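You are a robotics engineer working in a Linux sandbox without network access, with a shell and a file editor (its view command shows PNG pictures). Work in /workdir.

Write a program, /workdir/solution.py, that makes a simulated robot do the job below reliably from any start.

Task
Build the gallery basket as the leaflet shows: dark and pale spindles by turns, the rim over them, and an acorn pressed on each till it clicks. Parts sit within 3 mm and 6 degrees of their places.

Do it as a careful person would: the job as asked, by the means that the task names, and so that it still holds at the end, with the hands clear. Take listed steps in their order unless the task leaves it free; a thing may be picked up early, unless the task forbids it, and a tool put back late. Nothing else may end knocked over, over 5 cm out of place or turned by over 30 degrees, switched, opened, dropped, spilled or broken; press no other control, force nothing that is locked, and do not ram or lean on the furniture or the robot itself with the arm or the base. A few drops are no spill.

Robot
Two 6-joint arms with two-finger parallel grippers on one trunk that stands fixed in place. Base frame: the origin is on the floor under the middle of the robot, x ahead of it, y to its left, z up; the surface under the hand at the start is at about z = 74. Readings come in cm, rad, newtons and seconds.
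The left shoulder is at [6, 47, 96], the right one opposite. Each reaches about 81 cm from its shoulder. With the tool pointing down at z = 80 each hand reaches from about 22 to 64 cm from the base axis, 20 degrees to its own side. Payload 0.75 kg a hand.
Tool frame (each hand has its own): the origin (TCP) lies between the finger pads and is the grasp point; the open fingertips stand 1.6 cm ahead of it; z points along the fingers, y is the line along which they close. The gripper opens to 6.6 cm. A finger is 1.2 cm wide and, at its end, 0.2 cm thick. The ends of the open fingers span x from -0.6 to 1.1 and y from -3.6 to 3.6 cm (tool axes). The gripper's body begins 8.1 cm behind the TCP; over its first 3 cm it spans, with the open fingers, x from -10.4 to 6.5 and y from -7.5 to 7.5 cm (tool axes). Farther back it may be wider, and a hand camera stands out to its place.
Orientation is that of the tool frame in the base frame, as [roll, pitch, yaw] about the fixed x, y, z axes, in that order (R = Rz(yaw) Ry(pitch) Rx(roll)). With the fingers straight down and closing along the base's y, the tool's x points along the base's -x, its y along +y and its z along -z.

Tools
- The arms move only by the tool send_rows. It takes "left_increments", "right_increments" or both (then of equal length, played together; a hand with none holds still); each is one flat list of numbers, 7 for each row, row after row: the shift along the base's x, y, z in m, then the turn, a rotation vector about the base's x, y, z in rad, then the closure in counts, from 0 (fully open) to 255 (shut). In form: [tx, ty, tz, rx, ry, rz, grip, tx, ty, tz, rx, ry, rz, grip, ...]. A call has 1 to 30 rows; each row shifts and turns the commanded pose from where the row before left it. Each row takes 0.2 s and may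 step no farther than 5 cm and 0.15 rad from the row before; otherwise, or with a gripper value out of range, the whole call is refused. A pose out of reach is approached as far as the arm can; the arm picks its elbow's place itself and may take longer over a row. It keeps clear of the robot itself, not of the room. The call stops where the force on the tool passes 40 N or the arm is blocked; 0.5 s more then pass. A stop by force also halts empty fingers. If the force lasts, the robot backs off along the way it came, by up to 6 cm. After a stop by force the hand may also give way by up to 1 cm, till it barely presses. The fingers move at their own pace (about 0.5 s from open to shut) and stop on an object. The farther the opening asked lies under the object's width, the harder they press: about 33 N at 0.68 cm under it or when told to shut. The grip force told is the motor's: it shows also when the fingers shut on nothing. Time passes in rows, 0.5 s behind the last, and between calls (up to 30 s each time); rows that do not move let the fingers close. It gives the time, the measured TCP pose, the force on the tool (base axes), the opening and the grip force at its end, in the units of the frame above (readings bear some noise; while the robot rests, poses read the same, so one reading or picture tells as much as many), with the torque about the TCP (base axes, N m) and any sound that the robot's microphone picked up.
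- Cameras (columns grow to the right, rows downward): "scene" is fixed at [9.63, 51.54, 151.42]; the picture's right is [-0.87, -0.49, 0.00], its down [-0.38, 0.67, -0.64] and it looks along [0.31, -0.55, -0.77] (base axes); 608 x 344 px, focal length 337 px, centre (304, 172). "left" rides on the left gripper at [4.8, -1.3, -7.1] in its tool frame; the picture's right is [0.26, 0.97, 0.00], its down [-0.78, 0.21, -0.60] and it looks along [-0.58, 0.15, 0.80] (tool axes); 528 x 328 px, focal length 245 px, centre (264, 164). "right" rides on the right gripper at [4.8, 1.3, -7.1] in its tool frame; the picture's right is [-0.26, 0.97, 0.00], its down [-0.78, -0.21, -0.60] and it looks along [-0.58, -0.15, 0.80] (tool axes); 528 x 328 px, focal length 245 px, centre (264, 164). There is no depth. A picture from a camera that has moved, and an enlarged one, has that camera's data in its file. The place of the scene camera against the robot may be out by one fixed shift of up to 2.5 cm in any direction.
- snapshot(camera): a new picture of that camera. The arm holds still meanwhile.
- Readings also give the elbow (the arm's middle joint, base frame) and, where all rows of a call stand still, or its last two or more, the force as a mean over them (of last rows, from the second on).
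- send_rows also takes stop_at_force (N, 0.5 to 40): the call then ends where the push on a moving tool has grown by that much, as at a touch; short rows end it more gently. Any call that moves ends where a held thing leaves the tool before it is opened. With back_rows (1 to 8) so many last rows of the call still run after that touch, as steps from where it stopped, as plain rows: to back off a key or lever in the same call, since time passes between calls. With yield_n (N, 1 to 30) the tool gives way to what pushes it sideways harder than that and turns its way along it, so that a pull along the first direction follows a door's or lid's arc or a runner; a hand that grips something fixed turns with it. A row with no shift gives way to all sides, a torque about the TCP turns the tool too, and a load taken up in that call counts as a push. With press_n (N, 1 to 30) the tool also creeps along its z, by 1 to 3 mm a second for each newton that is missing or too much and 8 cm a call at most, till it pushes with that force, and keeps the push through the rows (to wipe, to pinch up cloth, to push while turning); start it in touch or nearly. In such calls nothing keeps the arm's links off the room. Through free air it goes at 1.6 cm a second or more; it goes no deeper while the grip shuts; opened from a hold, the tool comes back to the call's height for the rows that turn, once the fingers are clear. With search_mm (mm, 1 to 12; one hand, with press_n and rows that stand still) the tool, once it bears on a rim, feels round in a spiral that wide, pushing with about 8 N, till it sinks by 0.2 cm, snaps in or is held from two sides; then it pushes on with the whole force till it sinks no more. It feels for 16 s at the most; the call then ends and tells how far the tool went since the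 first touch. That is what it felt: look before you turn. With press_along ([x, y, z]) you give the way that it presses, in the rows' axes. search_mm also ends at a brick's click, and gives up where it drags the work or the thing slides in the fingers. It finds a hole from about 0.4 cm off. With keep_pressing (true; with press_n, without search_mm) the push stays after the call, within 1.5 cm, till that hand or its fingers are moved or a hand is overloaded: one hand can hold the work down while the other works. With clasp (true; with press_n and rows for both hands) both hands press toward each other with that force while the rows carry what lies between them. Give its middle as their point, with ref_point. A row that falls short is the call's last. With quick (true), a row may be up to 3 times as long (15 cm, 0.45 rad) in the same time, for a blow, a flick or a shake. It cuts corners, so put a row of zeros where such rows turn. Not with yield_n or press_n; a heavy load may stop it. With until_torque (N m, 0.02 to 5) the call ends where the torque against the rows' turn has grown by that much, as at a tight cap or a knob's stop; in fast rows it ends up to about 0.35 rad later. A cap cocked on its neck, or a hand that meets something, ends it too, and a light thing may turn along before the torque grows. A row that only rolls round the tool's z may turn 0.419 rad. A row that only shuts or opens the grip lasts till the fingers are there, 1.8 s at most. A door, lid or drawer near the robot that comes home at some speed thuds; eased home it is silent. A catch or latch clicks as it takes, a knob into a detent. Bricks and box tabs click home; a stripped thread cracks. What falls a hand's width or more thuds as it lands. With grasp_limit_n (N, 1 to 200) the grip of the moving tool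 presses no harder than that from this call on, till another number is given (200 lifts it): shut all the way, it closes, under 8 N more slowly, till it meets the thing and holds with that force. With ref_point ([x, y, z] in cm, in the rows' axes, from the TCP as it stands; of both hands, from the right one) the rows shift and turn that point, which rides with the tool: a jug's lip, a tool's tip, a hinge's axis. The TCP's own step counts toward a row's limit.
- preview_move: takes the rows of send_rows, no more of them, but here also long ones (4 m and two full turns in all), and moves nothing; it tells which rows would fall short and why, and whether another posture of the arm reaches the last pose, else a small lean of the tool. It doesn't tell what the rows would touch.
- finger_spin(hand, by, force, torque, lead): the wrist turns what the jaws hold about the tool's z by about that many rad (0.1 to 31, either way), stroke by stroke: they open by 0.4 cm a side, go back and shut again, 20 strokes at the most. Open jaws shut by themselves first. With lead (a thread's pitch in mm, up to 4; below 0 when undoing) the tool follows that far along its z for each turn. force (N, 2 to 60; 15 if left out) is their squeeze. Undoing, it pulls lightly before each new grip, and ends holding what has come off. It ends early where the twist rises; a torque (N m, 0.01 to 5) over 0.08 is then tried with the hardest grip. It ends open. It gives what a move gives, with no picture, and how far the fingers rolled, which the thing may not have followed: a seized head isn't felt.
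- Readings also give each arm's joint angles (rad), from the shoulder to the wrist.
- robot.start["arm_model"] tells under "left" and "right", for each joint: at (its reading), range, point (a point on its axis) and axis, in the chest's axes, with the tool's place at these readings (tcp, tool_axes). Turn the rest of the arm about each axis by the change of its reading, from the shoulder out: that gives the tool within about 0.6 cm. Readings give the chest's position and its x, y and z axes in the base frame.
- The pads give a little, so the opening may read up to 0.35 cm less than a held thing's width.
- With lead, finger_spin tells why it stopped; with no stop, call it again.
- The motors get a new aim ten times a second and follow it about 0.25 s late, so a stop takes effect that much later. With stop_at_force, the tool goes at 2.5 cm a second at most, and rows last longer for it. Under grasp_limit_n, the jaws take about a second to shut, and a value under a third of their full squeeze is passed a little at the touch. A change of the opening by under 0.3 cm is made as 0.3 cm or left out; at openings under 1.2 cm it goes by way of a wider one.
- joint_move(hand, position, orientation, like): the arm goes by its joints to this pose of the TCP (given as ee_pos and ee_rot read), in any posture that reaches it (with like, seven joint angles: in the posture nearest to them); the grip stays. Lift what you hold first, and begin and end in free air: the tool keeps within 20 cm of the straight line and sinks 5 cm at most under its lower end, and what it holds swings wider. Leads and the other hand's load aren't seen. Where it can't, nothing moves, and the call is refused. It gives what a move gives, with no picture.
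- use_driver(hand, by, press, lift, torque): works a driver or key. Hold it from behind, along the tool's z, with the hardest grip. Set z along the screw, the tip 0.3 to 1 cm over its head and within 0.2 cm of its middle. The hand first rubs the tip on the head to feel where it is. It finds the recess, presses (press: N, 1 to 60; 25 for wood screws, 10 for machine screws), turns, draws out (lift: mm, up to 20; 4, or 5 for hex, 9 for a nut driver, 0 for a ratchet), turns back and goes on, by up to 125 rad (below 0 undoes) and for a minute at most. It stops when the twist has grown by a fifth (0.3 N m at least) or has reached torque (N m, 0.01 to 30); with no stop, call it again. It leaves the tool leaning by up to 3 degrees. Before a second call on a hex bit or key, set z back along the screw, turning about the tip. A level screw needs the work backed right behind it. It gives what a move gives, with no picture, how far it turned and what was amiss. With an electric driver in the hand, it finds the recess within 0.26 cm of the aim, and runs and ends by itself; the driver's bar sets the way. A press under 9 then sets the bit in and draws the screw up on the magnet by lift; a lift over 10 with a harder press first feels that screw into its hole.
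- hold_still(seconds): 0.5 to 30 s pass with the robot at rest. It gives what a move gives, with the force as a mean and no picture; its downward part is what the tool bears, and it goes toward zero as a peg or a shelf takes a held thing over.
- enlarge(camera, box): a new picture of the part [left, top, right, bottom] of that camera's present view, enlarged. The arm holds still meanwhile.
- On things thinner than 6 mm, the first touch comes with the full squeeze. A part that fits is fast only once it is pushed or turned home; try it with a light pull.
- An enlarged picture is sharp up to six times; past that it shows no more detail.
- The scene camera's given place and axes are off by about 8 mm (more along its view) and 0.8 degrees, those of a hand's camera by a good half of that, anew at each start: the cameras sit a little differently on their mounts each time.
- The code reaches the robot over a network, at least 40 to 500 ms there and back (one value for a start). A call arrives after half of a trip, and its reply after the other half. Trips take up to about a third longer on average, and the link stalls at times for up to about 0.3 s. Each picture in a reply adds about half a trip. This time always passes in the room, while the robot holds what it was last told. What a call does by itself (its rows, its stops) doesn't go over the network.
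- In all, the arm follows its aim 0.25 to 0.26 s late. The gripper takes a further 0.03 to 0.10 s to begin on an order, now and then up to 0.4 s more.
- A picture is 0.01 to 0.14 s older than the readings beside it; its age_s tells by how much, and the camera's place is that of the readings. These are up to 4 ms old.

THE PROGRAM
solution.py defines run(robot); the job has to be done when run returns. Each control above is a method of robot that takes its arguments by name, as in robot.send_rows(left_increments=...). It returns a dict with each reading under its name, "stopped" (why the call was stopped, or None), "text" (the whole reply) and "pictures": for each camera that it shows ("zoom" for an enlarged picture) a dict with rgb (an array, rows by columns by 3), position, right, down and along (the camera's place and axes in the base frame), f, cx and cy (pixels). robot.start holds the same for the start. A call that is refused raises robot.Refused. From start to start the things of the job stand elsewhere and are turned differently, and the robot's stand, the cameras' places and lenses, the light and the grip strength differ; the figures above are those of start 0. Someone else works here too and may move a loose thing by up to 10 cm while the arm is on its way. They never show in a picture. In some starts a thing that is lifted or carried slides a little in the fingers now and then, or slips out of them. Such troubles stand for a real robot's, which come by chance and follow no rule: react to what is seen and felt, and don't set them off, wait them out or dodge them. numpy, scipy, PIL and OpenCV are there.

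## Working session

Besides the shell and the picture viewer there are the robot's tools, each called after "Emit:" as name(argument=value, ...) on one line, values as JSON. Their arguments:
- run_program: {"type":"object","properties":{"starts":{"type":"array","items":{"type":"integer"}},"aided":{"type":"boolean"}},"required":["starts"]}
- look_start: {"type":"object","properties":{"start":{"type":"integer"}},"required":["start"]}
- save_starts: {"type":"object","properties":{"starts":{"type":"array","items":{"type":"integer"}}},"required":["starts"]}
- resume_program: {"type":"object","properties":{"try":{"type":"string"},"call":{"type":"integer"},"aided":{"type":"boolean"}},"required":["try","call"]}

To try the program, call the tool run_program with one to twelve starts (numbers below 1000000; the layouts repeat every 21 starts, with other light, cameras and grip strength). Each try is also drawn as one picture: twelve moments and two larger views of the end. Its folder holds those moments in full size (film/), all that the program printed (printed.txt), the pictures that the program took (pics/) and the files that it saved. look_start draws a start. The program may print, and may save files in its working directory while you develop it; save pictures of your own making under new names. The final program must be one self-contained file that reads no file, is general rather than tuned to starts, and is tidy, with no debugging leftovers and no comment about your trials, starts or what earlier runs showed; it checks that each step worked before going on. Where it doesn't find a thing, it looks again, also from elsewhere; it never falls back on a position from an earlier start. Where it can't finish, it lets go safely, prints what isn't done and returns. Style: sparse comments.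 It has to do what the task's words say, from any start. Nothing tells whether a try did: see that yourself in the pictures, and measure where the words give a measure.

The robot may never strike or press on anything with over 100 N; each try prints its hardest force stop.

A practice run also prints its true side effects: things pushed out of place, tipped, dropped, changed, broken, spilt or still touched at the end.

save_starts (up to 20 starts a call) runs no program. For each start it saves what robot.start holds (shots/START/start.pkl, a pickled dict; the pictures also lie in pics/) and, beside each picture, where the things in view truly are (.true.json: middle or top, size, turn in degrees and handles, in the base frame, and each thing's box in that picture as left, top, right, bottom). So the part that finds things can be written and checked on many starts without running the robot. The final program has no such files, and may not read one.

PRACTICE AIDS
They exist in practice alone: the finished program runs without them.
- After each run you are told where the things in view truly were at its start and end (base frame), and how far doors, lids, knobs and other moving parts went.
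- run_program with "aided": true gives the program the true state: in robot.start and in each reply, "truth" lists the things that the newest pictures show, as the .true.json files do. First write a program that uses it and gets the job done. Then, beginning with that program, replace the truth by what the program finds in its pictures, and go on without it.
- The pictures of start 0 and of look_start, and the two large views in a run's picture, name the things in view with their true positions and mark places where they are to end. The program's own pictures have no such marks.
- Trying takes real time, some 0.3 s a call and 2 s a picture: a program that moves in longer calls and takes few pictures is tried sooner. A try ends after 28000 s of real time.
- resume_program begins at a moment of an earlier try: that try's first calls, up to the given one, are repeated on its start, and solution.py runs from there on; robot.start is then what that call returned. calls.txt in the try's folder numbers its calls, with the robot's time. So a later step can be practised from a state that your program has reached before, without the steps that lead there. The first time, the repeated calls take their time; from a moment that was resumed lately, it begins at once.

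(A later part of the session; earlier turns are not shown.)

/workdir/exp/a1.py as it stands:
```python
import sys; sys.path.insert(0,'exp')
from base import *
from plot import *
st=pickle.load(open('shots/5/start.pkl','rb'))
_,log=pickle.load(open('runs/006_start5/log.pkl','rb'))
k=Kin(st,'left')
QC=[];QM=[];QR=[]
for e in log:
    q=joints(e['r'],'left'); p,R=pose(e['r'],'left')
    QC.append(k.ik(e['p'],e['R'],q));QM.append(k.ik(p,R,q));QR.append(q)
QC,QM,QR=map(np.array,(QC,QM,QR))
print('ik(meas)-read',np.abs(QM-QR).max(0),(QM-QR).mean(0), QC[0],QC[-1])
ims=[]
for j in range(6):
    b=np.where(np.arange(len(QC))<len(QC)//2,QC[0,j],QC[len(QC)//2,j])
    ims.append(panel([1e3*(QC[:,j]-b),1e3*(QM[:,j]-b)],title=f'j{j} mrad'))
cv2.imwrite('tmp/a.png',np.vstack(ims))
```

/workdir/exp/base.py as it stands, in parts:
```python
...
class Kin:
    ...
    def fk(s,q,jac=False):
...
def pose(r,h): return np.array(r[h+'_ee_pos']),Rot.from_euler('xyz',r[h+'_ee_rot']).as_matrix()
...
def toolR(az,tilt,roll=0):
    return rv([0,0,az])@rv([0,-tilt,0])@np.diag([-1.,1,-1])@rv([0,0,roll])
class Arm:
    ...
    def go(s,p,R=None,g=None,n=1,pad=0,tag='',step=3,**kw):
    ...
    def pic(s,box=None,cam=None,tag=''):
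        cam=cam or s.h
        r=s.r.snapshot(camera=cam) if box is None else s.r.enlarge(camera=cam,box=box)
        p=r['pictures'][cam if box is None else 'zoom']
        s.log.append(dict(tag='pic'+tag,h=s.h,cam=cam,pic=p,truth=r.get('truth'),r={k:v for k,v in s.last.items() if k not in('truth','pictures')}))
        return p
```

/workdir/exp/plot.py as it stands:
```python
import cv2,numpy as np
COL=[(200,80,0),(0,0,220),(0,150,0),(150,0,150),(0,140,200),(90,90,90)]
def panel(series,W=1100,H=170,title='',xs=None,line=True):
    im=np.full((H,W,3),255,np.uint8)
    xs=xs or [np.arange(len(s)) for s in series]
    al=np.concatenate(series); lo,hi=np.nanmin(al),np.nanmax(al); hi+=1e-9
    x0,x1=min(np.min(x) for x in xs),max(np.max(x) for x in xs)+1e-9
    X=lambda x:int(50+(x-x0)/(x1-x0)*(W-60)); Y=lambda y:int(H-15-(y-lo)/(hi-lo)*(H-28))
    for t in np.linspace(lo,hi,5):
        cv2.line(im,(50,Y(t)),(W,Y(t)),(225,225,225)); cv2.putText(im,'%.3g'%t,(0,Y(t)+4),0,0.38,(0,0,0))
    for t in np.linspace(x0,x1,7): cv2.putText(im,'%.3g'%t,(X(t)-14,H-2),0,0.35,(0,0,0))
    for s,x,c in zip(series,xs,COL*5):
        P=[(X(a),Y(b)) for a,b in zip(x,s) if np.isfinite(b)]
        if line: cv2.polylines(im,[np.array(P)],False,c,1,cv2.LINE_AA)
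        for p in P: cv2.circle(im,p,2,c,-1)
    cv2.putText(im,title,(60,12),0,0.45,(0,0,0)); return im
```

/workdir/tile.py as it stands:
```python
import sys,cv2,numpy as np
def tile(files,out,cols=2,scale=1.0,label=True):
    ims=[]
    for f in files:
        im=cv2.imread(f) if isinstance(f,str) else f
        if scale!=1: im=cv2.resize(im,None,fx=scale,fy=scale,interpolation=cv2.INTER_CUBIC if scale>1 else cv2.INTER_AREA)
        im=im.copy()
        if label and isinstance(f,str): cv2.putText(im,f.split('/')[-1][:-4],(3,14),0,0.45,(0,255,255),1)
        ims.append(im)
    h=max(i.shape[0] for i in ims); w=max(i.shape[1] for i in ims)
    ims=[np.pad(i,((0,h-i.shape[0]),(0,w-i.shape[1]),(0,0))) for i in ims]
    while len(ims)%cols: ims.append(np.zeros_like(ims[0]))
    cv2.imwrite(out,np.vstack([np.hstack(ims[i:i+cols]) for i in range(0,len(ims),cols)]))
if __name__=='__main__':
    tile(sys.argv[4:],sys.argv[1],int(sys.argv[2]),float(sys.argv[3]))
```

View /workdir/tmp/a.png

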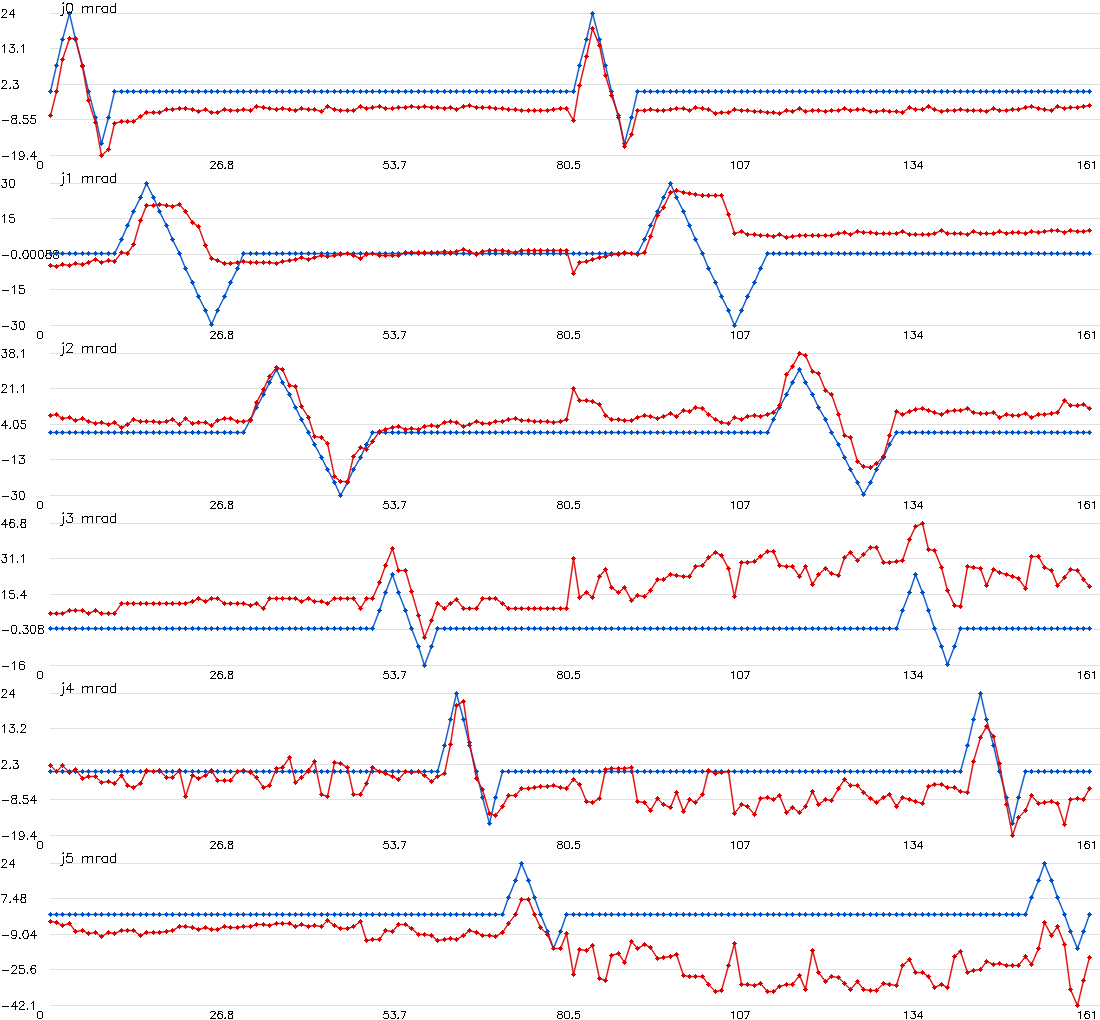

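```bash
cd /workdir; cat >> exp/a1.py <<'E'
np.set_printoptions(precision=1,suppress=True,linewidth=200)
for i in list(range(81,122)):
    e=log[i];p,R=pose(e['r'],'left')
    _,_,Jm=k.fk(QR[i],True); Jm[:3]/=100
    tau=Jm.T@np.r_[e['r']['left_mean force'],e['r']['left_torque']]
    print(e['tag'],'cmd',1e3*(QC[i]-QC[81]),'err',1e3*(QR[i]-QC[i]),'dp mm',10*(p-e['p']),'tau',tau)
E
python3 exp/a1.py
```

```text
ik(meas)-read [0.00188605 0.00207846 0.00336562 0.00435868 0.00287057 0.00439862] [-8.27686867e-05  6.17605340e-05  5.64993190e-05  2.16207312e-04
  3.41511501e-05 -2.28654342e-04] [ 6.06973611e-01  3.30540323e-01  1.56145087e+00  1.07600425e-04
  1.25045973e+00 -8.36231211e-04] [ 7.03213739e-01  5.74784677e-01  1.38770245e+00  3.73949249e-05
  5.79963729e-01 -7.76424074e-04]
to cmd [0. 0. 0. 0. 0. 0.] err [ -8.2  -7.8  20.3  31.   -4.  -27.2] dp mm [-2.5  4.7 -2.9] tau [-0.1  0.2  2.5 -0.1  1.7  0. ]
j0 cmd [ 8. -0.  0. -0. -0.  0.] err [ -6.2  -3.8  15.3  14.   -4.  -16.2] dp mm [-1.3  3.9 -3.5] tau [-0.4  0.3  2.5 -0.   1.6  0. ]
j0 cmd [16. -0.  0. -0. -0.  0.] err [ -5.2  -2.8  13.3  16.   -8.  -16.2] dp mm [-1.   2.8 -3. ] tau [-0.3 -0.3  1.  -0.1  0.8  0. ]
j0 cmd [24. -0.  0. -0. -0.  0.] err [ -4.2  -2.8  13.3  12.   -8.  -15.2] dp mm [-0.9  2.7 -3.3] tau [-0.3 -0.   1.5 -0.   0.9  0. ]
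j0 cmd [16. -0.  0.  0. -0. -0.] err [ -2.2  -2.8  12.3  21.   -8.  -27.2] dp mm [-2.5  0.5 -3.2] tau [ 0.3  0.5  2.2  0.   1.1 -0. ]
j0 cmd [ 8. -0.  0.  0. -0.  0.] err [ -2.2  -0.8   8.3  28.   -1.  -32.2] dp mm [-2.4  0.7 -2.4] tau [0.1 0.3 2.1 0.1 1.3 0. ]
j0 cmd [-0. -0.  0.  0. -0. -0.] err [ -1.2  -0.8   8.3  17.   -1.  -20.2] dp mm [-2.3  0.2 -2.5] tau [ 0.1 -0.3  0.5  0.   0.4 -0. ]
j0 cmd [-8. -0.  0.  0. -0.  0.] err [ -0.2  -0.8   7.3  17.   -1.  -20.2] dp mm [-2.8 -0.4 -2.5] tau [0.1 0.1 1.4 0.  0.8 0. ]
j0 cmd [-16.  -0.   0.   0.  -0.  -0.] err [ -1.2  -0.8   7.3  17.   -1.  -22.2] dp mm [-2.4 -0.1 -2.6] tau [ 0.4 -0.6  0.6  0.   0.5 -0. ]
j0 cmd [-8. -0.  0. -0. -0.  0.] err [ -6.2  -0.8   7.3  12.   -1.  -11.2] dp mm [-0.3  2.4 -2.5] tau [-0.3  0.1  2.  -0.   1.2  0. ]
j0 cmd [ 0. -0.  0. -0. -0.  0.] err [ -5.2   1.2   7.3  16.   -9.  -16.2] dp mm [ 0.8  1.8 -1.7] tau [-0.4 -1.1 -0.5 -0.  -0.   0. ]
j1 cmd [ 0.  6.  0. -0. -0.  0.] err [ -5.2  -4.8   7.3  16.   -8.  -16.2] dp mm [1.  1.7 1.2] tau [ 0.  -0.6  0.5 -0.1  0.3 -0. ]
j1 cmd [ 0. 12.  0. -0. -0.  0.] err [ -5.2  -5.8   7.3  19.  -11.  -16.2] dp mm [1.1 1.1 1.2] tau [ 0.  -1.8 -1.4  0.  -0.3  0. ]
j1 cmd [ 0. 18.  0.  0. -0.  0.] err [ -5.2  -2.8   7.3  21.   -9.  -20.2] dp mm [ 0.4  1.2 -0.8] tau [ 0.  -1.   0.2  0.1  0.3  0. ]
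j1 cmd [ 0. 24.  0.  0. -0.  0.] err [ -5.2  -5.8   8.3  21.   -9.  -20.2] dp mm [0.5 1.  0.9] tau [-0.3 -1.5 -0.9  0.  -0.1  0. ]
j1 cmd [ 0. 30.  0.  0. -0.  0.] err [ -5.2  -4.8   8.3  24.   -9.  -18.2] dp mm [0.1 0.9 0.2] tau [ 0.  -1.3 -0.6 -0.   0.1 -0. ]
j1 cmd [ 0. 24.  0.  0. -0.  0.] err [ -5.2   1.2   8.3  24.   -8.  -18.2] dp mm [-0.7  1.4 -3.8] tau [-0.4 -0.2  0.8 -0.1  0.4 -0. ]
j1 cmd [ 0. 18.  0.  0. -0. -0.] err [ -5.2   7.2   8.3  23.  -11.  -29.2] dp mm [-0.7  1.5 -7.5] tau [-0.  -0.1 -0.1  0.   0.1  0. ]
j1 cmd [ 0. 12.  0.  0. -0. -0.] err [ -5.2  13.2  10.3  23.   -8.  -27.2] dp mm [ -1.3   2.3 -11.1] tau [-0.2  0.3  0.2  0.  -0.1  0. ]
j1 cmd [ 0.  6.  0.  0. -0. -0.] err [ -5.2  19.2  10.3  30.   -8.  -30.2] dp mm [ -2.4   2.  -14.9] tau [ 0.1  0.3 -1.3  0.1 -0.8  0.1]
j1 cmd [ 0. -0.  0.  0. -0.  0.] err [ -5.2  25.2  10.3  30.   -6.  -30.2] dp mm [ -2.9   2.5 -18.5] tau [0.1 1.5 1.1 0.  0.2 0. ]
j1 cmd [-0. -6.  0. -0. -0.  0.] err [ -7.2  31.2   7.3  35.    1.  -36.2] dp mm [ -3.5   2.8 -21.6] tau [ 0.4  2.1  1.7  0.   0.5 -0. ]
j1 cmd [  0. -12.   0.  -0.  -0.   0.] err [ -7.2  37.2   7.3  33.   -1.  -36.2] dp mm [ -2.9   2.8 -24.3] tau [-0.1  2.1  0.6  0.  -0.1  0. ]
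j1 cmd [  0. -18.   0.  -0.  -0.   0.] err [ -7.2  42.2   5.3  33.   -1.  -36.2] dp mm [ -2.8   2.7 -27.6] tau [-0.   2.7  1.3  0.   0.1  0. ]
j1 cmd [ -0. -24.   0.  -0.  -0.   0.] err [ -7.2  41.2   5.3  28.   -2.  -23.2] dp mm [ -2.2   3.  -26.3] tau [-0.1  1.8 -0.5  0.  -0.6  0. ]
j1 cmd [  0. -30.   0.  -0.  -0.   0.] err [ -7.2  40.2   7.3  16.  -11.  -16.2] dp mm [ -0.4   2.7 -24.6] tau [-0.1  1.  -1.9  0.  -1.3  0. ]
j1 cmd [  0. -24.   0.   0.  -0.  -0.] err [ -5.2  32.2   8.3  30.  -11.  -34.2] dp mm [ -1.2   1.5 -21.3] tau [ 0.1  0.6 -2.1 -0.  -1.4 -0. ]
j1 cmd [  0. -18.   0.   0.  -0.  -0.] err [ -7.2  26.2   8.3  30.  -11.  -32.2] dp mm [ -1.1   1.5 -17.6] tau [-0.1  0.7 -0.7 -0.  -0.6  0. ]
j1 cmd [  0. -12.   0.   0.  -0.  -0.] err [ -7.2  20.2   8.3  30.  -13.  -34.2] dp mm [ -0.7   1.2 -13.8] tau [ 0.  -0.5 -2.3  0.1 -1.2  0. ]
j1 cmd [ 0. -6.  0.  0. -0. -0.] err [ -7.2  14.2   8.3  33.   -9.  -34.2] dp mm [ -1.1   1.2 -10.4] tau [ 0.2  0.5  0.3  0.  -0.  -0. ]
j1 cmd [ 0. -0.  0.  0. -0. -0.] err [ -7.2   8.2   8.3  35.   -8.  -36.2] dp mm [-1.1  1.1 -7. ] tau [0.2 0.  0.5 0.  0.2 0. ]
j2 cmd [ 0. -0.  6.  0. -0. -0.] err [ -7.2   8.2   2.3  35.   -8.  -36.2] dp mm [ 0.1  0.1 -4.9] tau [ 0.3 -1.  -1.3  0.1 -0.5  0. ]
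j2 cmd [ 0. -0. 12.  0. -0. -0.] err [ -7.2   8.2   1.3  28.   -9.  -32.2] dp mm [ 0.9  0.5 -4.6] tau [-0.3 -1.1 -1.6 -0.  -0.9  0. ]
j2 cmd [ 0. -0. 18.  0. -0. -0.] err [ -7.2   8.2   8.3  28.  -11.  -32.2] dp mm [-0.5  1.2 -6.5] tau [-0.  -1.4 -2.   0.  -0.8  0. ]
j2 cmd [ 0. -0. 24.  0. -0. -0.] err [ -7.2   8.2   7.3  26.  -11.  -32.2] dp mm [-0.3  1.1 -6.2] tau [-0.1 -0.9 -1.7  0.  -0.8  0. ]
j2 cmd [ 0. -0. 30.  0. -0. -0.] err [ -7.2   8.2   8.3  26.  -11.  -32.2] dp mm [-0.2  1.1 -6.2] tau [-0.  -1.2 -2.   0.1 -0.8  0. ]
j2 cmd [ 0. -0. 24.  0. -0. -0.] err [ -7.2   8.2  14.3  26.  -11.  -32.2] dp mm [-1.5  2.2 -8.5] tau [-0.2  0.2  0.9  0.   0.4  0.1]
j2 cmd [ 0. -0. 18.  0. -0. -0.] err [ -5.2   8.2  11.3  19.   -6.  -18.2] dp mm [-1.3  2.8 -8.3] tau [-0.2  0.8  2.5 -0.   1.3 -0. ]
j2 cmd [ 0. -0. 12.  0. -0. -0.] err [ -5.2   8.2  15.3  24.   -9.  -27.2] dp mm [-2.2  2.9 -9.8] tau [ 0.   0.4  1.3 -0.   0.6  0. ]
j2 cmd [ 0. -0.  6.  0. -0. -0.] err [ -5.2   8.2  13.3  24.   -8.  -27.2] dp mm [-1.8  2.6 -9.1] tau [-0.1  0.6  1.9  0.   1.2  0. ]
j2 cmd [ 0. -0.  0.  0. -0. -0.] err [ -5.2   8.2  17.3  24.   -8.  -27.2] dp mm [ -2.7   3.3 -10.8] tau [ 0.1  1.1  2.3 -0.   1.1 -0. ]
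```

```bash
cd /workdir; cat > exp/e2.py <<'E'
def run(robot):
    log=[]
    T=robot.start['truth']
    D=np.array([t['centre'] for t in T if t['name']=='basket dish'][0])
    L=Arm(robot,'left',log); Rr=Arm(robot,'right',log)
    Rr.go([30,-35,105],toolR(0,0))
    def view(a,tgt,az,tilt,roll,dist,tag):
        R=toolR(az,tilt,roll)
        sy=-1 if a.h=='left' else 1
        c=np.array([4.8,1.3*sy,-7.1]); al=np.array([-0.58,-0.15*sy,0.8]); dn=np.array([-0.78,-0.21*sy,-0.6])
        d=al-0.28*dn; d/=np.linalg.norm(d)
        p=np.array(tgt)-R@(c+d*dist)
        a.go(p,R,pad=3); a.pic(tag=tag)
    az=L.az(D)
    for daz,tilt,roll,dist in [(0,0,0,28),(0,0,0,22),(0,0.3,0,26),(0,0.5,0,30),(0,-0.3,0,26),(0,0,0.7,26),(0,0,1.5,26),(0,0,2.4,26),(0,0.6,2.9,26),(0,0,1.5,26),(0,0,0,26),(0,0,-0.8,26),(0,0,-1.6,26),(0.8,0.4,0,26),(-0.8,0.4,0,26),(0,0,0,36),(0,0,0,28)]:
        view(L,D,az+daz,tilt,roll,dist,'cal')
    p=L.p.copy();R=L.R
    t=np.array([-np.sin(az),np.cos(az),0]); r=np.array([np.cos(az),np.sin(az),0]); z=np.array([0,0,1.])
    for d in (t,-t,r,-r,z,-z):
        L.go(p+3*d); L.go(p,pad=3); L.pic(tag='hyst')
    L.go([25,45,105],toolR(0,0))
    az=Rr.az(D)
    for daz,tilt,roll,dist in [(0,0.3,0,32),(0,0.5,0,32),(0,0.6,0,30),(0,0.4,0.6,32),(0,0.4,-0.6,32),(0.5,0.4,0,32),(-0.5,0.4,0,32)]:
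        view(Rr,D,az+daz,tilt,roll,dist,'cal')
    pickle.dump(log,open('log.pkl','wb'))
E
cat exp/base.py exp/e2.py > solution.py
```

```text
(no output)
```

Emit:
run_program(starts=[5,26], aided=true)

```text
start 5: the program ran to its end; ended at 87 s after 68 calls; force stops 0; side effects: none; picture: runs/007_start5/film.png
truly, at the start (base frame, cm): basket dish middle [43.1, 17.3, 74.9], turned -89.0 degrees; walnut spindle middle [48.9, -4.8, 79.6], turned 88.0 degrees; maple spindle middle [49.8, 47.4, 79.6], turned 78.0 degrees; walnut spindle middle [48.8, -9.8, 79.6], turned 88.0 degrees; maple spindle middle [48.8, 42.5, 79.6], turned 78.0 degrees; walnut spindle middle [48.6, -14.8, 79.6], turned 88.0 degrees; maple spindle middle [47.7, 37.6, 79.6], turned 78.0 degrees; walnut spindle middle [48.4, -19.8, 79.6], turned 88.0 degrees; maple spindle middle [46.7, 32.7, 79.6], turned 78.0 degrees; basket rim middle [28.8, 38.9, 74.6], turned 170.0 degrees; acorn finial middle [54.5, 0.6, 74.9], turned 37.0 degrees; acorn finial middle [59.1, -5.7, 74.9], turned -33.0 degrees; acorn finial middle [37.8, -9.0, 74.9], turned -7.0 degrees; acorn finial middle [65.6, -18.0, 74.9], turned -59.0 degrees; acorn finial middle [49.8, 1.6, 74.9], turned 100.0 degrees; acorn finial middle [28.3, -1.0, 74.9], turned 16.0 degrees
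truly, at the end (base frame, cm): basket dish middle [43.1, 17.3, 74.9], turned -89.0 degrees; walnut spindle middle [48.9, -4.8, 79.6], turned 88.0 degrees; maple spindle middle [49.8, 47.4, 79.6], turned 78.0 degrees; walnut spindle middle [48.8, -9.8, 79.6], turned 88.0 degrees; maple spindle middle [48.8, 42.5, 79.6], turned 78.0 degrees; walnut spindle middle [48.6, -14.8, 79.6], turned 88.0 degrees; maple spindle middle [47.7, 37.6, 79.6], turned 78.0 degrees; walnut spindle middle [48.4, -19.8, 79.6], turned 88.0 degrees; maple spindle middle [46.7, 32.7, 79.6], turned 78.0 degrees; basket rim middle [28.8, 38.9, 74.6], turned 170.0 degrees; acorn finial middle [54.5, 0.6, 74.9], turned 37.0 degrees; acorn finial middle [59.1, -5.7, 74.9], turned -33.0 degrees; acorn finial middle [37.8, -9.0, 74.9], turned -7.0 degrees; acorn finial middle [65.6, -18.0, 74.9], turned -59.0 degrees; acorn finial middle [49.8, 1.6, 74.9], turned 100.0 degrees; acorn finial middle [28.3, -1.0, 74.9], turned 16.0 degrees

start 26: the program ran to its end; ended at 83 s after 68 calls; force stops 0; side effects: none; picture: runs/007_start26/film.png
truly, at the start (base frame, cm): basket dish middle [43.1, 17.3, 74.9], turned -89.0 degrees; walnut spindle middle [48.9, -4.8, 79.6], turned 88.0 degrees; maple spindle middle [49.8, 47.4, 79.6], turned 78.0 degrees; walnut spindle middle [48.8, -9.8, 79.6], turned 88.0 degrees; maple spindle middle [48.8, 42.5, 79.6], turned 78.0 degrees; walnut spindle middle [48.6, -14.8, 79.6], turned 88.0 degrees; maple spindle middle [47.7, 37.6, 79.6], turned 78.0 degrees; walnut spindle middle [48.4, -19.8, 79.6], turned 88.0 degrees; maple spindle middle [46.7, 32.7, 79.6], turned 78.0 degrees; basket rim middle [28.8, 38.9, 74.6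], turned 170.0 degrees; acorn finial middle [54.5, 0.6, 74.9], turned 37.0 degrees; acorn finial middle [59.1, -5.7, 74.9], turned -33.0 degrees; acorn finial middle [37.8, -9.0, 74.9], turned -7.0 degrees; acorn finial middle [65.6, -18.0, 74.9], turned -59.0 degrees; acorn finial middle [49.8, 1.6, 74.9], turned 100.0 degrees; acorn finial middle [28.3, -1.0, 74.9], turned 16.0 degrees
truly, at the end (base frame, cm): basket dish middle [43.1, 17.3, 74.9], turned -89.0 degrees; walnut spindle middle [48.9, -4.8, 79.6], turned 88.0 degrees; maple spindle middle [49.8, 47.4, 79.6], turned 78.0 degrees; walnut spindle middle [48.8, -9.8, 79.6], turned 88.0 degrees; maple spindle middle [48.8, 42.5, 79.6], turned 78.0 degrees; walnut spindle middle [48.6, -14.8, 79.6], turned 88.0 degrees; maple spindle middle [47.7, 37.6, 79.6], turned 78.0 degrees; walnut spindle middle [48.4, -19.8, 79.6], turned 88.0 degrees; maple spindle middle [46.7, 32.7, 79.6], turned 78.0 degrees; basket rim middle [28.8, 38.9, 74.6], turned 170.0 degrees; acorn finial middle [54.5, 0.6, 74.9], turned 37.0 degrees; acorn finial middle [59.1, -5.7, 74.9], turned -33.0 degrees; acorn finial middle [37.8, -9.0, 74.9], turned -7.0 degrees; acorn finial middle [65.6, -18.0, 74.9], turned -59.0 degrees; acorn finial middle [49.8, 1.6, 74.9], turned 100.0 degrees; acorn finial middle [28.3, -1.0, 74.9], turned 16.0 degrees
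```

```bash
cd /workdir; ls runs; python3 tile.py tmp/a.png 5 0.5 $(ls runs/007_start5/pics/*.png | grep -v /000)
```

```text
002_start1
003_start5
004_start5
005_start5
006_start5
007_start26
007_start5
```

View /workdir/tmp/a.png

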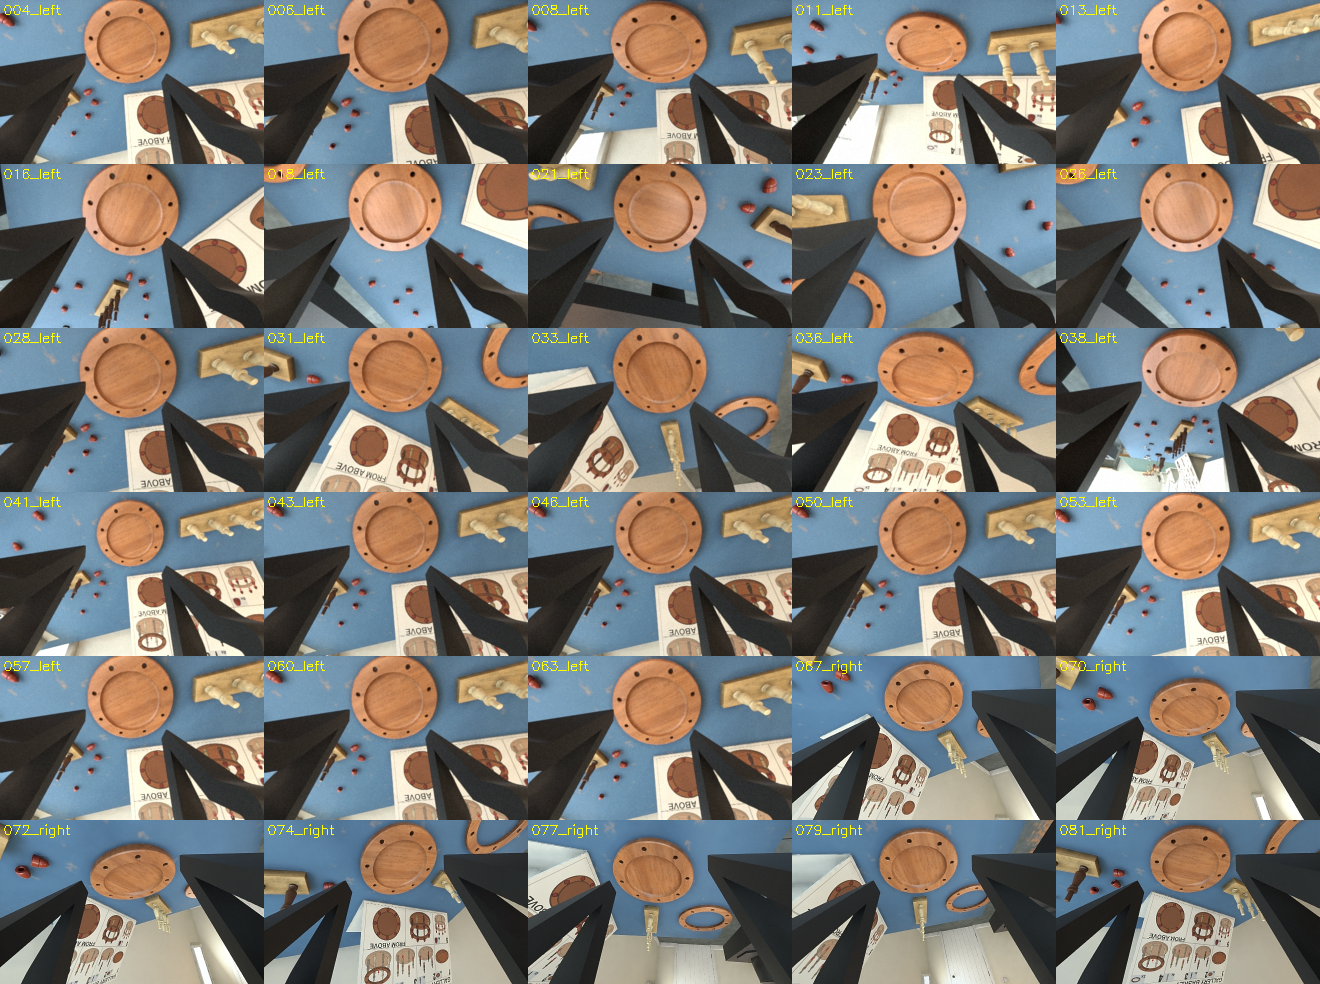

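```bash
cd /workdir; cat > exp/e3.py <<'E'
def run(robot):
    log=[]
    T=robot.start['truth']
    L=Arm(robot,'left',log); Rr=Arm(robot,'right',log)
    L.go([25,50,108],toolR(0,0))
    Rr.go([30,-30,105],toolR(0,0))
    def zoom(P,w,tag,cam='scene',a=L):
        p=robot.start['pictures']['scene'] if cam=='scene' else a.pic(tag='ctx')
        d=np.array(P)-p['position']; z=d@p['along']
        u=p['cx']+p['f']*(d@p['right'])/z; v=p['cy']+p['f']*(d@p['down'])/z
        H,W=p['rgb'].shape[:2]; hw=w/2; hh=hw*H/W
        u=np.clip(u,hw,W-hw); v=np.clip(v,hh,H-hh)
        a.pic([int(u-hw),int(v-hh),int(u+hw),int(v+hh)],cam=cam,tag=tag)
    zoom([49.8,47.4,80],150,'sp'); zoom([49.8,47.4,82],101,'sp'); zoom([49.8,47.4,77.5],101,'sp')
    zoom([43.1,17.3,75],120,'dish'); zoom([28.8,38.9,75],150,'rim')
    def view(a,tgt,az,tilt,roll,dist):
        R=toolR(az,tilt,roll)
        sy=-1 if a.h=='left' else 1
        c=np.array([4.8,1.3*sy,-7.1]); al=np.array([-0.58,-0.15*sy,0.8]); dn=np.array([-0.78,-0.21*sy,-0.6])
        d=al-0.15*dn; d/=np.linalg.norm(d)
        a.go(np.array(tgt)-R@(c+d*dist),R,pad=3)
    P=[49.8,47.4,80]; view(L,P,0,0.75,0,15); zoom(P,264,'sp','left'); zoom([49.8,47.4,82.5],132,'sp','left'); zoom([49.8,47.4,77.5],132,'sp','left')
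    L.go([30,45,100],toolR(0,0))
    P=[28.8,38.9,75]; view(L,P,0,-0.4,0,22); L.pic(tag='rim'); zoom(P,300,'rim','left')
    L.go([25,50,108],toolR(0,0))
    P=[37.8,-9,74.9]; view(Rr,P,np.radians(83),-0.45,0,14); zoom(P,132,'ac','right',Rr)
    Rr.go(Rr.p+[0,0,6]); view(Rr,P,np.radians(83),0.3,0,15); zoom(P,132,'ac','right',Rr)
    Rr.go(Rr.p+[0,0,6]); P=[28.3,-1,74.9]; view(Rr,P,np.radians(16),0.3,0,15); zoom(P,132,'ac','right',Rr)
    Rr.go([30,-25,100],toolR(0.7,0))
    for g in (0,60,120,185,225,255):
        Rr.go(Rr.p,g=g,n=5); Rr.pic(tag='fing')
    Rr.go([30,-35,105],toolR(0,0))
    for g,az in ((0,-1.2),(0,0.35),(255,0.35)):
        L.go([36,42,92],toolR(az,0),g=g,pad=4); zoom([36,42,98],330,'grip')
    pickle.dump(log,open('log.pkl','wb'))
E
cat exp/base.py exp/e3.py > solution.py
```

```text
(no output)
```

Emit:
run_program(starts=[5], aided=true)

```text
start 5: the program ran to its end; ended at 56 s after 51 calls; force stops 0; side effects: none; picture: runs/008_start5/film.png
truly, at the start (base frame, cm): basket dish middle [43.1, 17.3, 74.9], turned -89.0 degrees; walnut spindle middle [48.9, -4.8, 79.6], turned 88.0 degrees; maple spindle middle [49.8, 47.4, 79.6], turned 78.0 degrees; walnut spindle middle [48.8, -9.8, 79.6], turned 88.0 degrees; maple spindle middle [48.8, 42.5, 79.6], turned 78.0 degrees; walnut spindle middle [48.6, -14.8, 79.6], turned 88.0 degrees; maple spindle middle [47.7, 37.6, 79.6], turned 78.0 degrees; walnut spindle middle [48.4, -19.8, 79.6], turned 88.0 degrees; maple spindle middle [46.7, 32.7, 79.6], turned 78.0 degrees; basket rim middle [28.8, 38.9, 74.6], turned 170.0 degrees; acorn finial middle [54.5, 0.6, 74.9], turned 37.0 degrees; acorn finial middle [59.1, -5.7, 74.9], turned -33.0 degrees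; acorn finial middle [37.8, -9.0, 74.9], turned -7.0 degrees; acorn finial middle [65.6, -18.0, 74.9], turned -59.0 degrees; acorn finial middle [49.8, 1.6, 74.9], turned 100.0 degrees; acorn finial middle [28.3, -1.0, 74.9], turned 16.0 degrees
truly, at the end (base frame, cm): basket dish middle [43.1, 17.3, 74.9], turned -89.0 degrees; walnut spindle middle [48.9, -4.8, 79.6], turned 88.0 degrees; maple spindle middle [49.8, 47.4, 79.6], turned 78.0 degrees; walnut spindle middle [48.8, -9.8, 79.6], turned 88.0 degrees; maple spindle middle [48.8, 42.5, 79.6], turned 78.0 degrees; walnut spindle middle [48.6, -14.8, 79.6], turned 88.0 degrees; maple spindle middle [47.7, 37.6, 79.6], turned 78.0 degrees; walnut spindle middle [48.4, -19.8, 79.6], turned 88.0 degrees; maple spindle middle [46.7, 32.7, 79.6], turned 78.0 degrees; basket rim middle [28.8, 38.9, 74.6], turned 170.0 degrees; acorn finial middle [54.5, 0.6, 74.9], turned 37.0 degrees; acorn finial middle [37.8, -9.0, 74.9], turned -7.0 degrees; acorn finial middle [49.8, 1.6, 74.9], turned 100.0 degrees; acorn finial middle [28.3, -1.0, 74.9], turned 16.0 degrees; acorn finial middle [35.2, -24.2, 74.9], turned 132.0 degrees; acorn finial middle [31.1, -13.7, 74.9], turned 160.0 degrees
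```

```bash
cd /workdir; python3 tile.py tmp/a.png 3 0.8 $(ls runs/008_start5/pics/*zoom.png)
```

```text
(no output)
```

View /workdir/tmp/a.png

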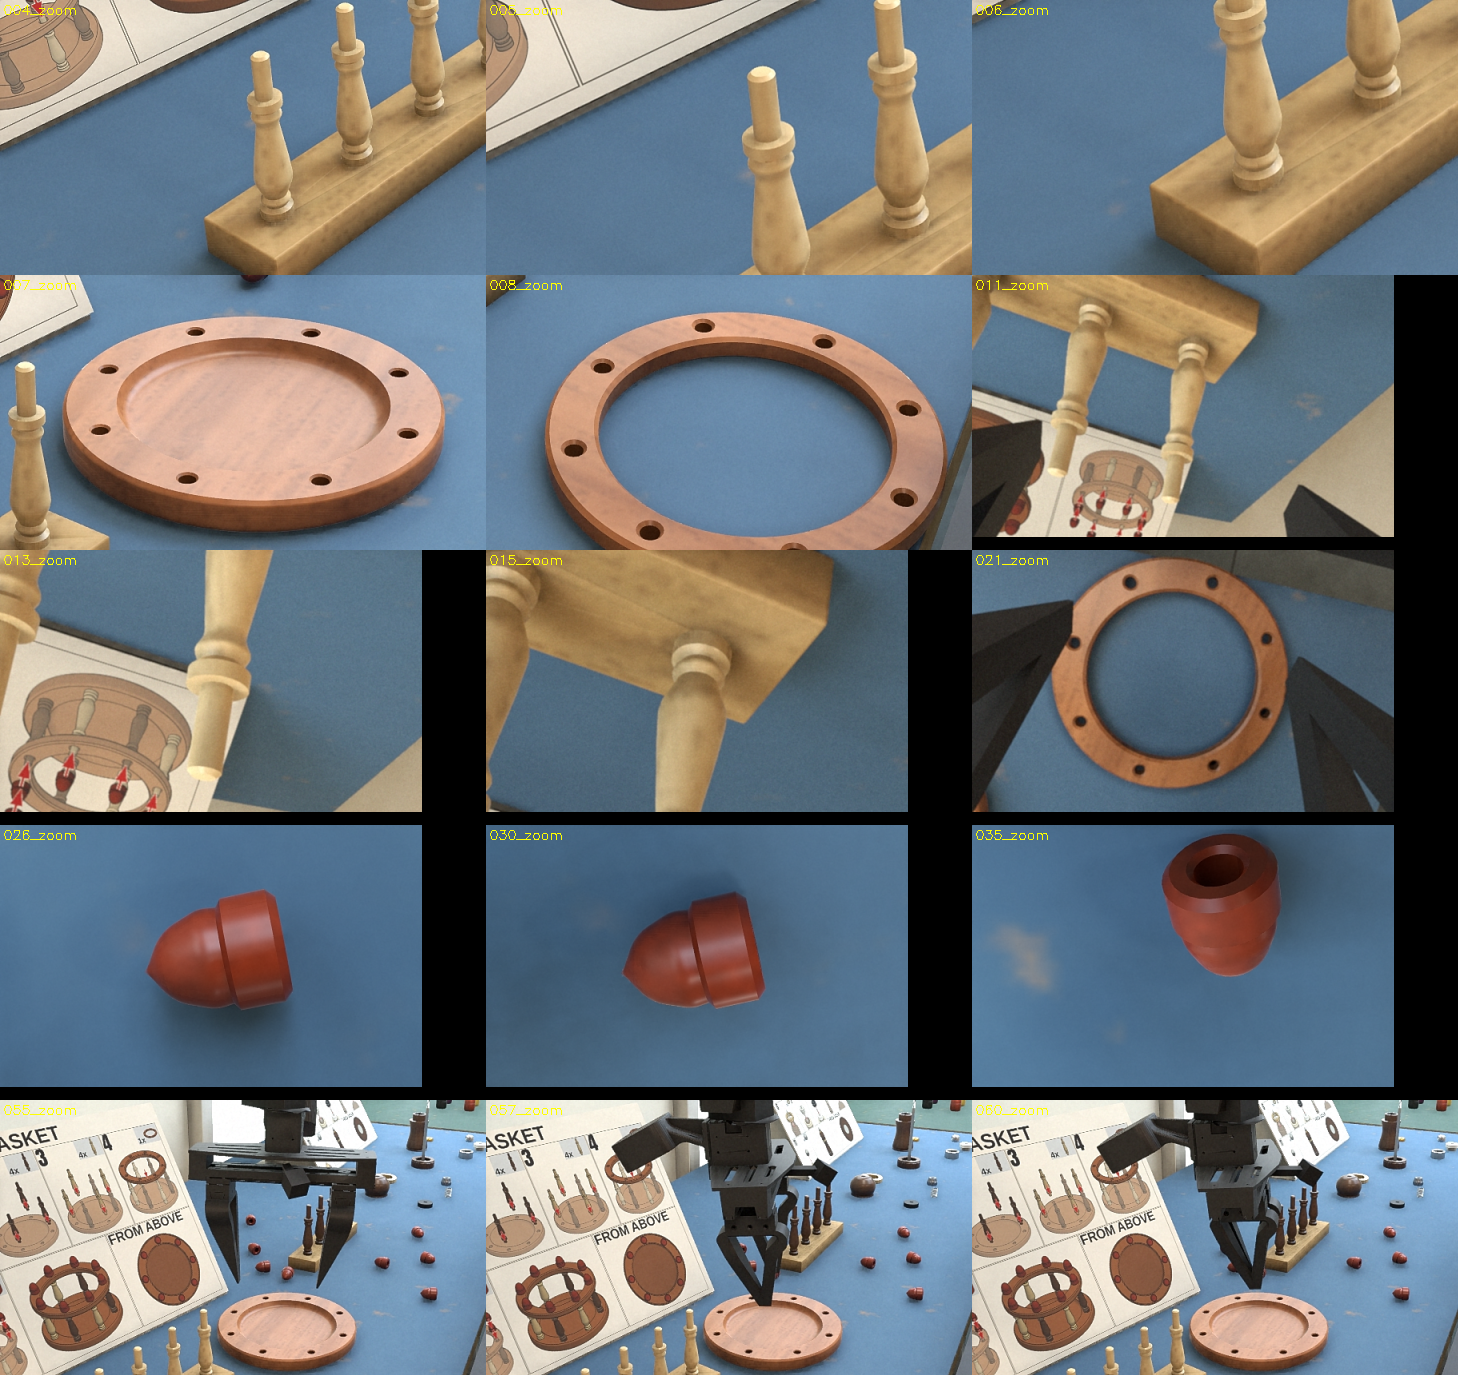

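```bash
cd /workdir; cat > exp/fit0.py <<'E'
import numpy as np, cv2, pickle
from scipy.spatial.transform import Rotation as Rot
from scipy.optimize import least_squares
def rv(v): return Rot.from_rotvec(v).as_matrix()
def lg(R): return Rot.from_matrix(R).as_rotvec()
class View:
    def __init__(s,p):
        s.rgb=np.asarray(p['rgb'],np.float32); s.f=p['f']; s.c0=np.array([p['cx']-.5,p['cy']-.5])
        s.R=Rot.from_matrix(np.array([p['right'],p['down'],p['along']]).T).as_matrix(); s.c=np.array(p['position'],float)
    def proj(s,P):
        X=(P-s.c)@s.R; return s.c0+s.f*X[...,:2]/X[...,2:]
    def ray(s,uv):
        uv=np.asarray(uv,float); d=np.concatenate([(uv-s.c0)/s.f,np.ones(uv.shape[:-1]+(1,))],-1)@s.R.T; return d
    def plane(s,uv,z):
        d=s.ray(uv); return s.c+d*((z-s.c[2])/d[...,2:])
    def sample(s,uv):
        return cv2.remap(s.rgb,uv[...,0].astype(np.float32),uv[...,1].astype(np.float32),cv2.INTER_LINEAR,borderMode=cv2.BORDER_REPLICATE)
def circle(r,z,n=64,c=(0,0)):
    a=np.arange(n)*2*np.pi/n; return np.c_[c[0]+r*np.cos(a),c[1]+r*np.sin(a),np.full(n,z)]
def mask_of(v,prof,R,t,S=4):
    m=np.zeros(v.rgb.shape[:2],np.uint8)
    C=[v.proj(circle(r,z,48)@R.T+t) for r,z in prof]
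    for a,b in zip(C,C[1:]):
        cv2.fillConvexPoly(m,cv2.convexHull((np.vstack([a,b])*16).astype(np.int32)),1,shift=4)
    return m
def contour(prof,cam,step):
    prof=np.array(prof,float); rho=np.hypot(*cam[:2])+1e-9; phi=np.arctan2(cam[1],cam[0])
    d=np.diff(prof,axis=0); L=np.hypot(*d.T); n=np.c_[d[:,1],-d[:,0]]/L[:,None]
    num=prof[:-1,0]*n[:,0]-n[:,1]*(cam[2]-prof[:-1,1]); den=n[:,0]*rho
    k=num/np.where(abs(den)<1e-9,1e-9,den); th=np.arccos(np.clip(k,-1,1))
    out=[]
    for i in range(len(d)):
        if abs(k[i])<1:
            m=max(1,int(round(L[i]/step))); u=(np.arange(m)+.5)/m
            out.append(np.c_[prof[i]+u[:,None]*d[i],np.full(m,th[i]),np.tile(n[i],(m,1)),np.full(m,i+0.5)])
        if i and n[i-1,0]*n[i,1]-n[i-1,1]*n[i,0]>0:
            m=int(round(abs(th[i]-th[i-1])*prof[i,0]/step))
            if m:
                a=th[i-1]+(np.arange(m)+.5)/m*(th[i]-th[i-1])
                e=np.c_[cam[2]-prof[i,1]+0*a,-(rho*np.cos(a)-prof[i,0])]; e/=np.hypot(*e.T)[:,None]
                e*=np.sign(e@(n[i]+n[i-1]))[:,None]
                out.append(np.c_[np.tile(prof[i],(m,1)),a,e,np.full(m,i)])
    o=np.vstack(out); a=np.r_[phi+o[:,2],phi-o[:,2]]; o=np.vstack([o,o])
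    c,s=np.cos(a),np.sin(a)
    return np.c_[o[:,0]*c,o[:,0]*s,o[:,1]],np.c_[o[:,3]*c,o[:,3]*s,o[:,4]],o[:,5]
def show(v,curves,scale=2,rot=False):
    im=cv2.resize(v.rgb[:,:,::-1].astype(np.uint8),None,fx=scale,fy=scale,interpolation=cv2.INTER_CUBIC)
    for uv,col in curves:
        for p in uv:
            if np.abs(p).max()<5000: cv2.circle(im,tuple(int(x) for x in ((p+.5)*scale-.5)*16),12,col,-1,cv2.LINE_AA,4)
    return im
E
cat > exp/a3.py <<'E'
import sys; sys.path.insert(0,'exp')
from fit0 import *
log=pickle.load(open('runs/008_start5/log.pkl','rb'))
P=[e for e in log if 'pic' in e and e['tag']!='picctx']
for i,e in enumerate(P): print(i,e['tag'],e['cam'],e['pic']['f'])
ims=[]
for i in (3,4):
    v=View(P[i]['pic']); ims.append(show(v,[],2))
cv2.imwrite('tmp/a.png',np.vstack(ims))
E
python3 exp/a3.py
```

```text
0 picsp scene 1912.5
1 picsp scene 2844.8
2 picsp scene 2844.8
3 picdish scene 2390.6
4 picrim scene 1912.5
5 picsp left 490.3
6 picsp left 980.7
7 picsp left 980.7
8 picrim left 245.2
9 picrim left 430.0
10 picac right 980.7
11 picac right 980.7
12 picac right 980.7
13 picfing right 245.2
14 picfing right 245.2
15 picfing right 245.2
16 picfing right 245.2
17 picfing right 245.2
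18 picfing right 245.2
19 picgrip scene 870.7
20 picgrip scene 870.7
21 picgrip scene 870.7
```

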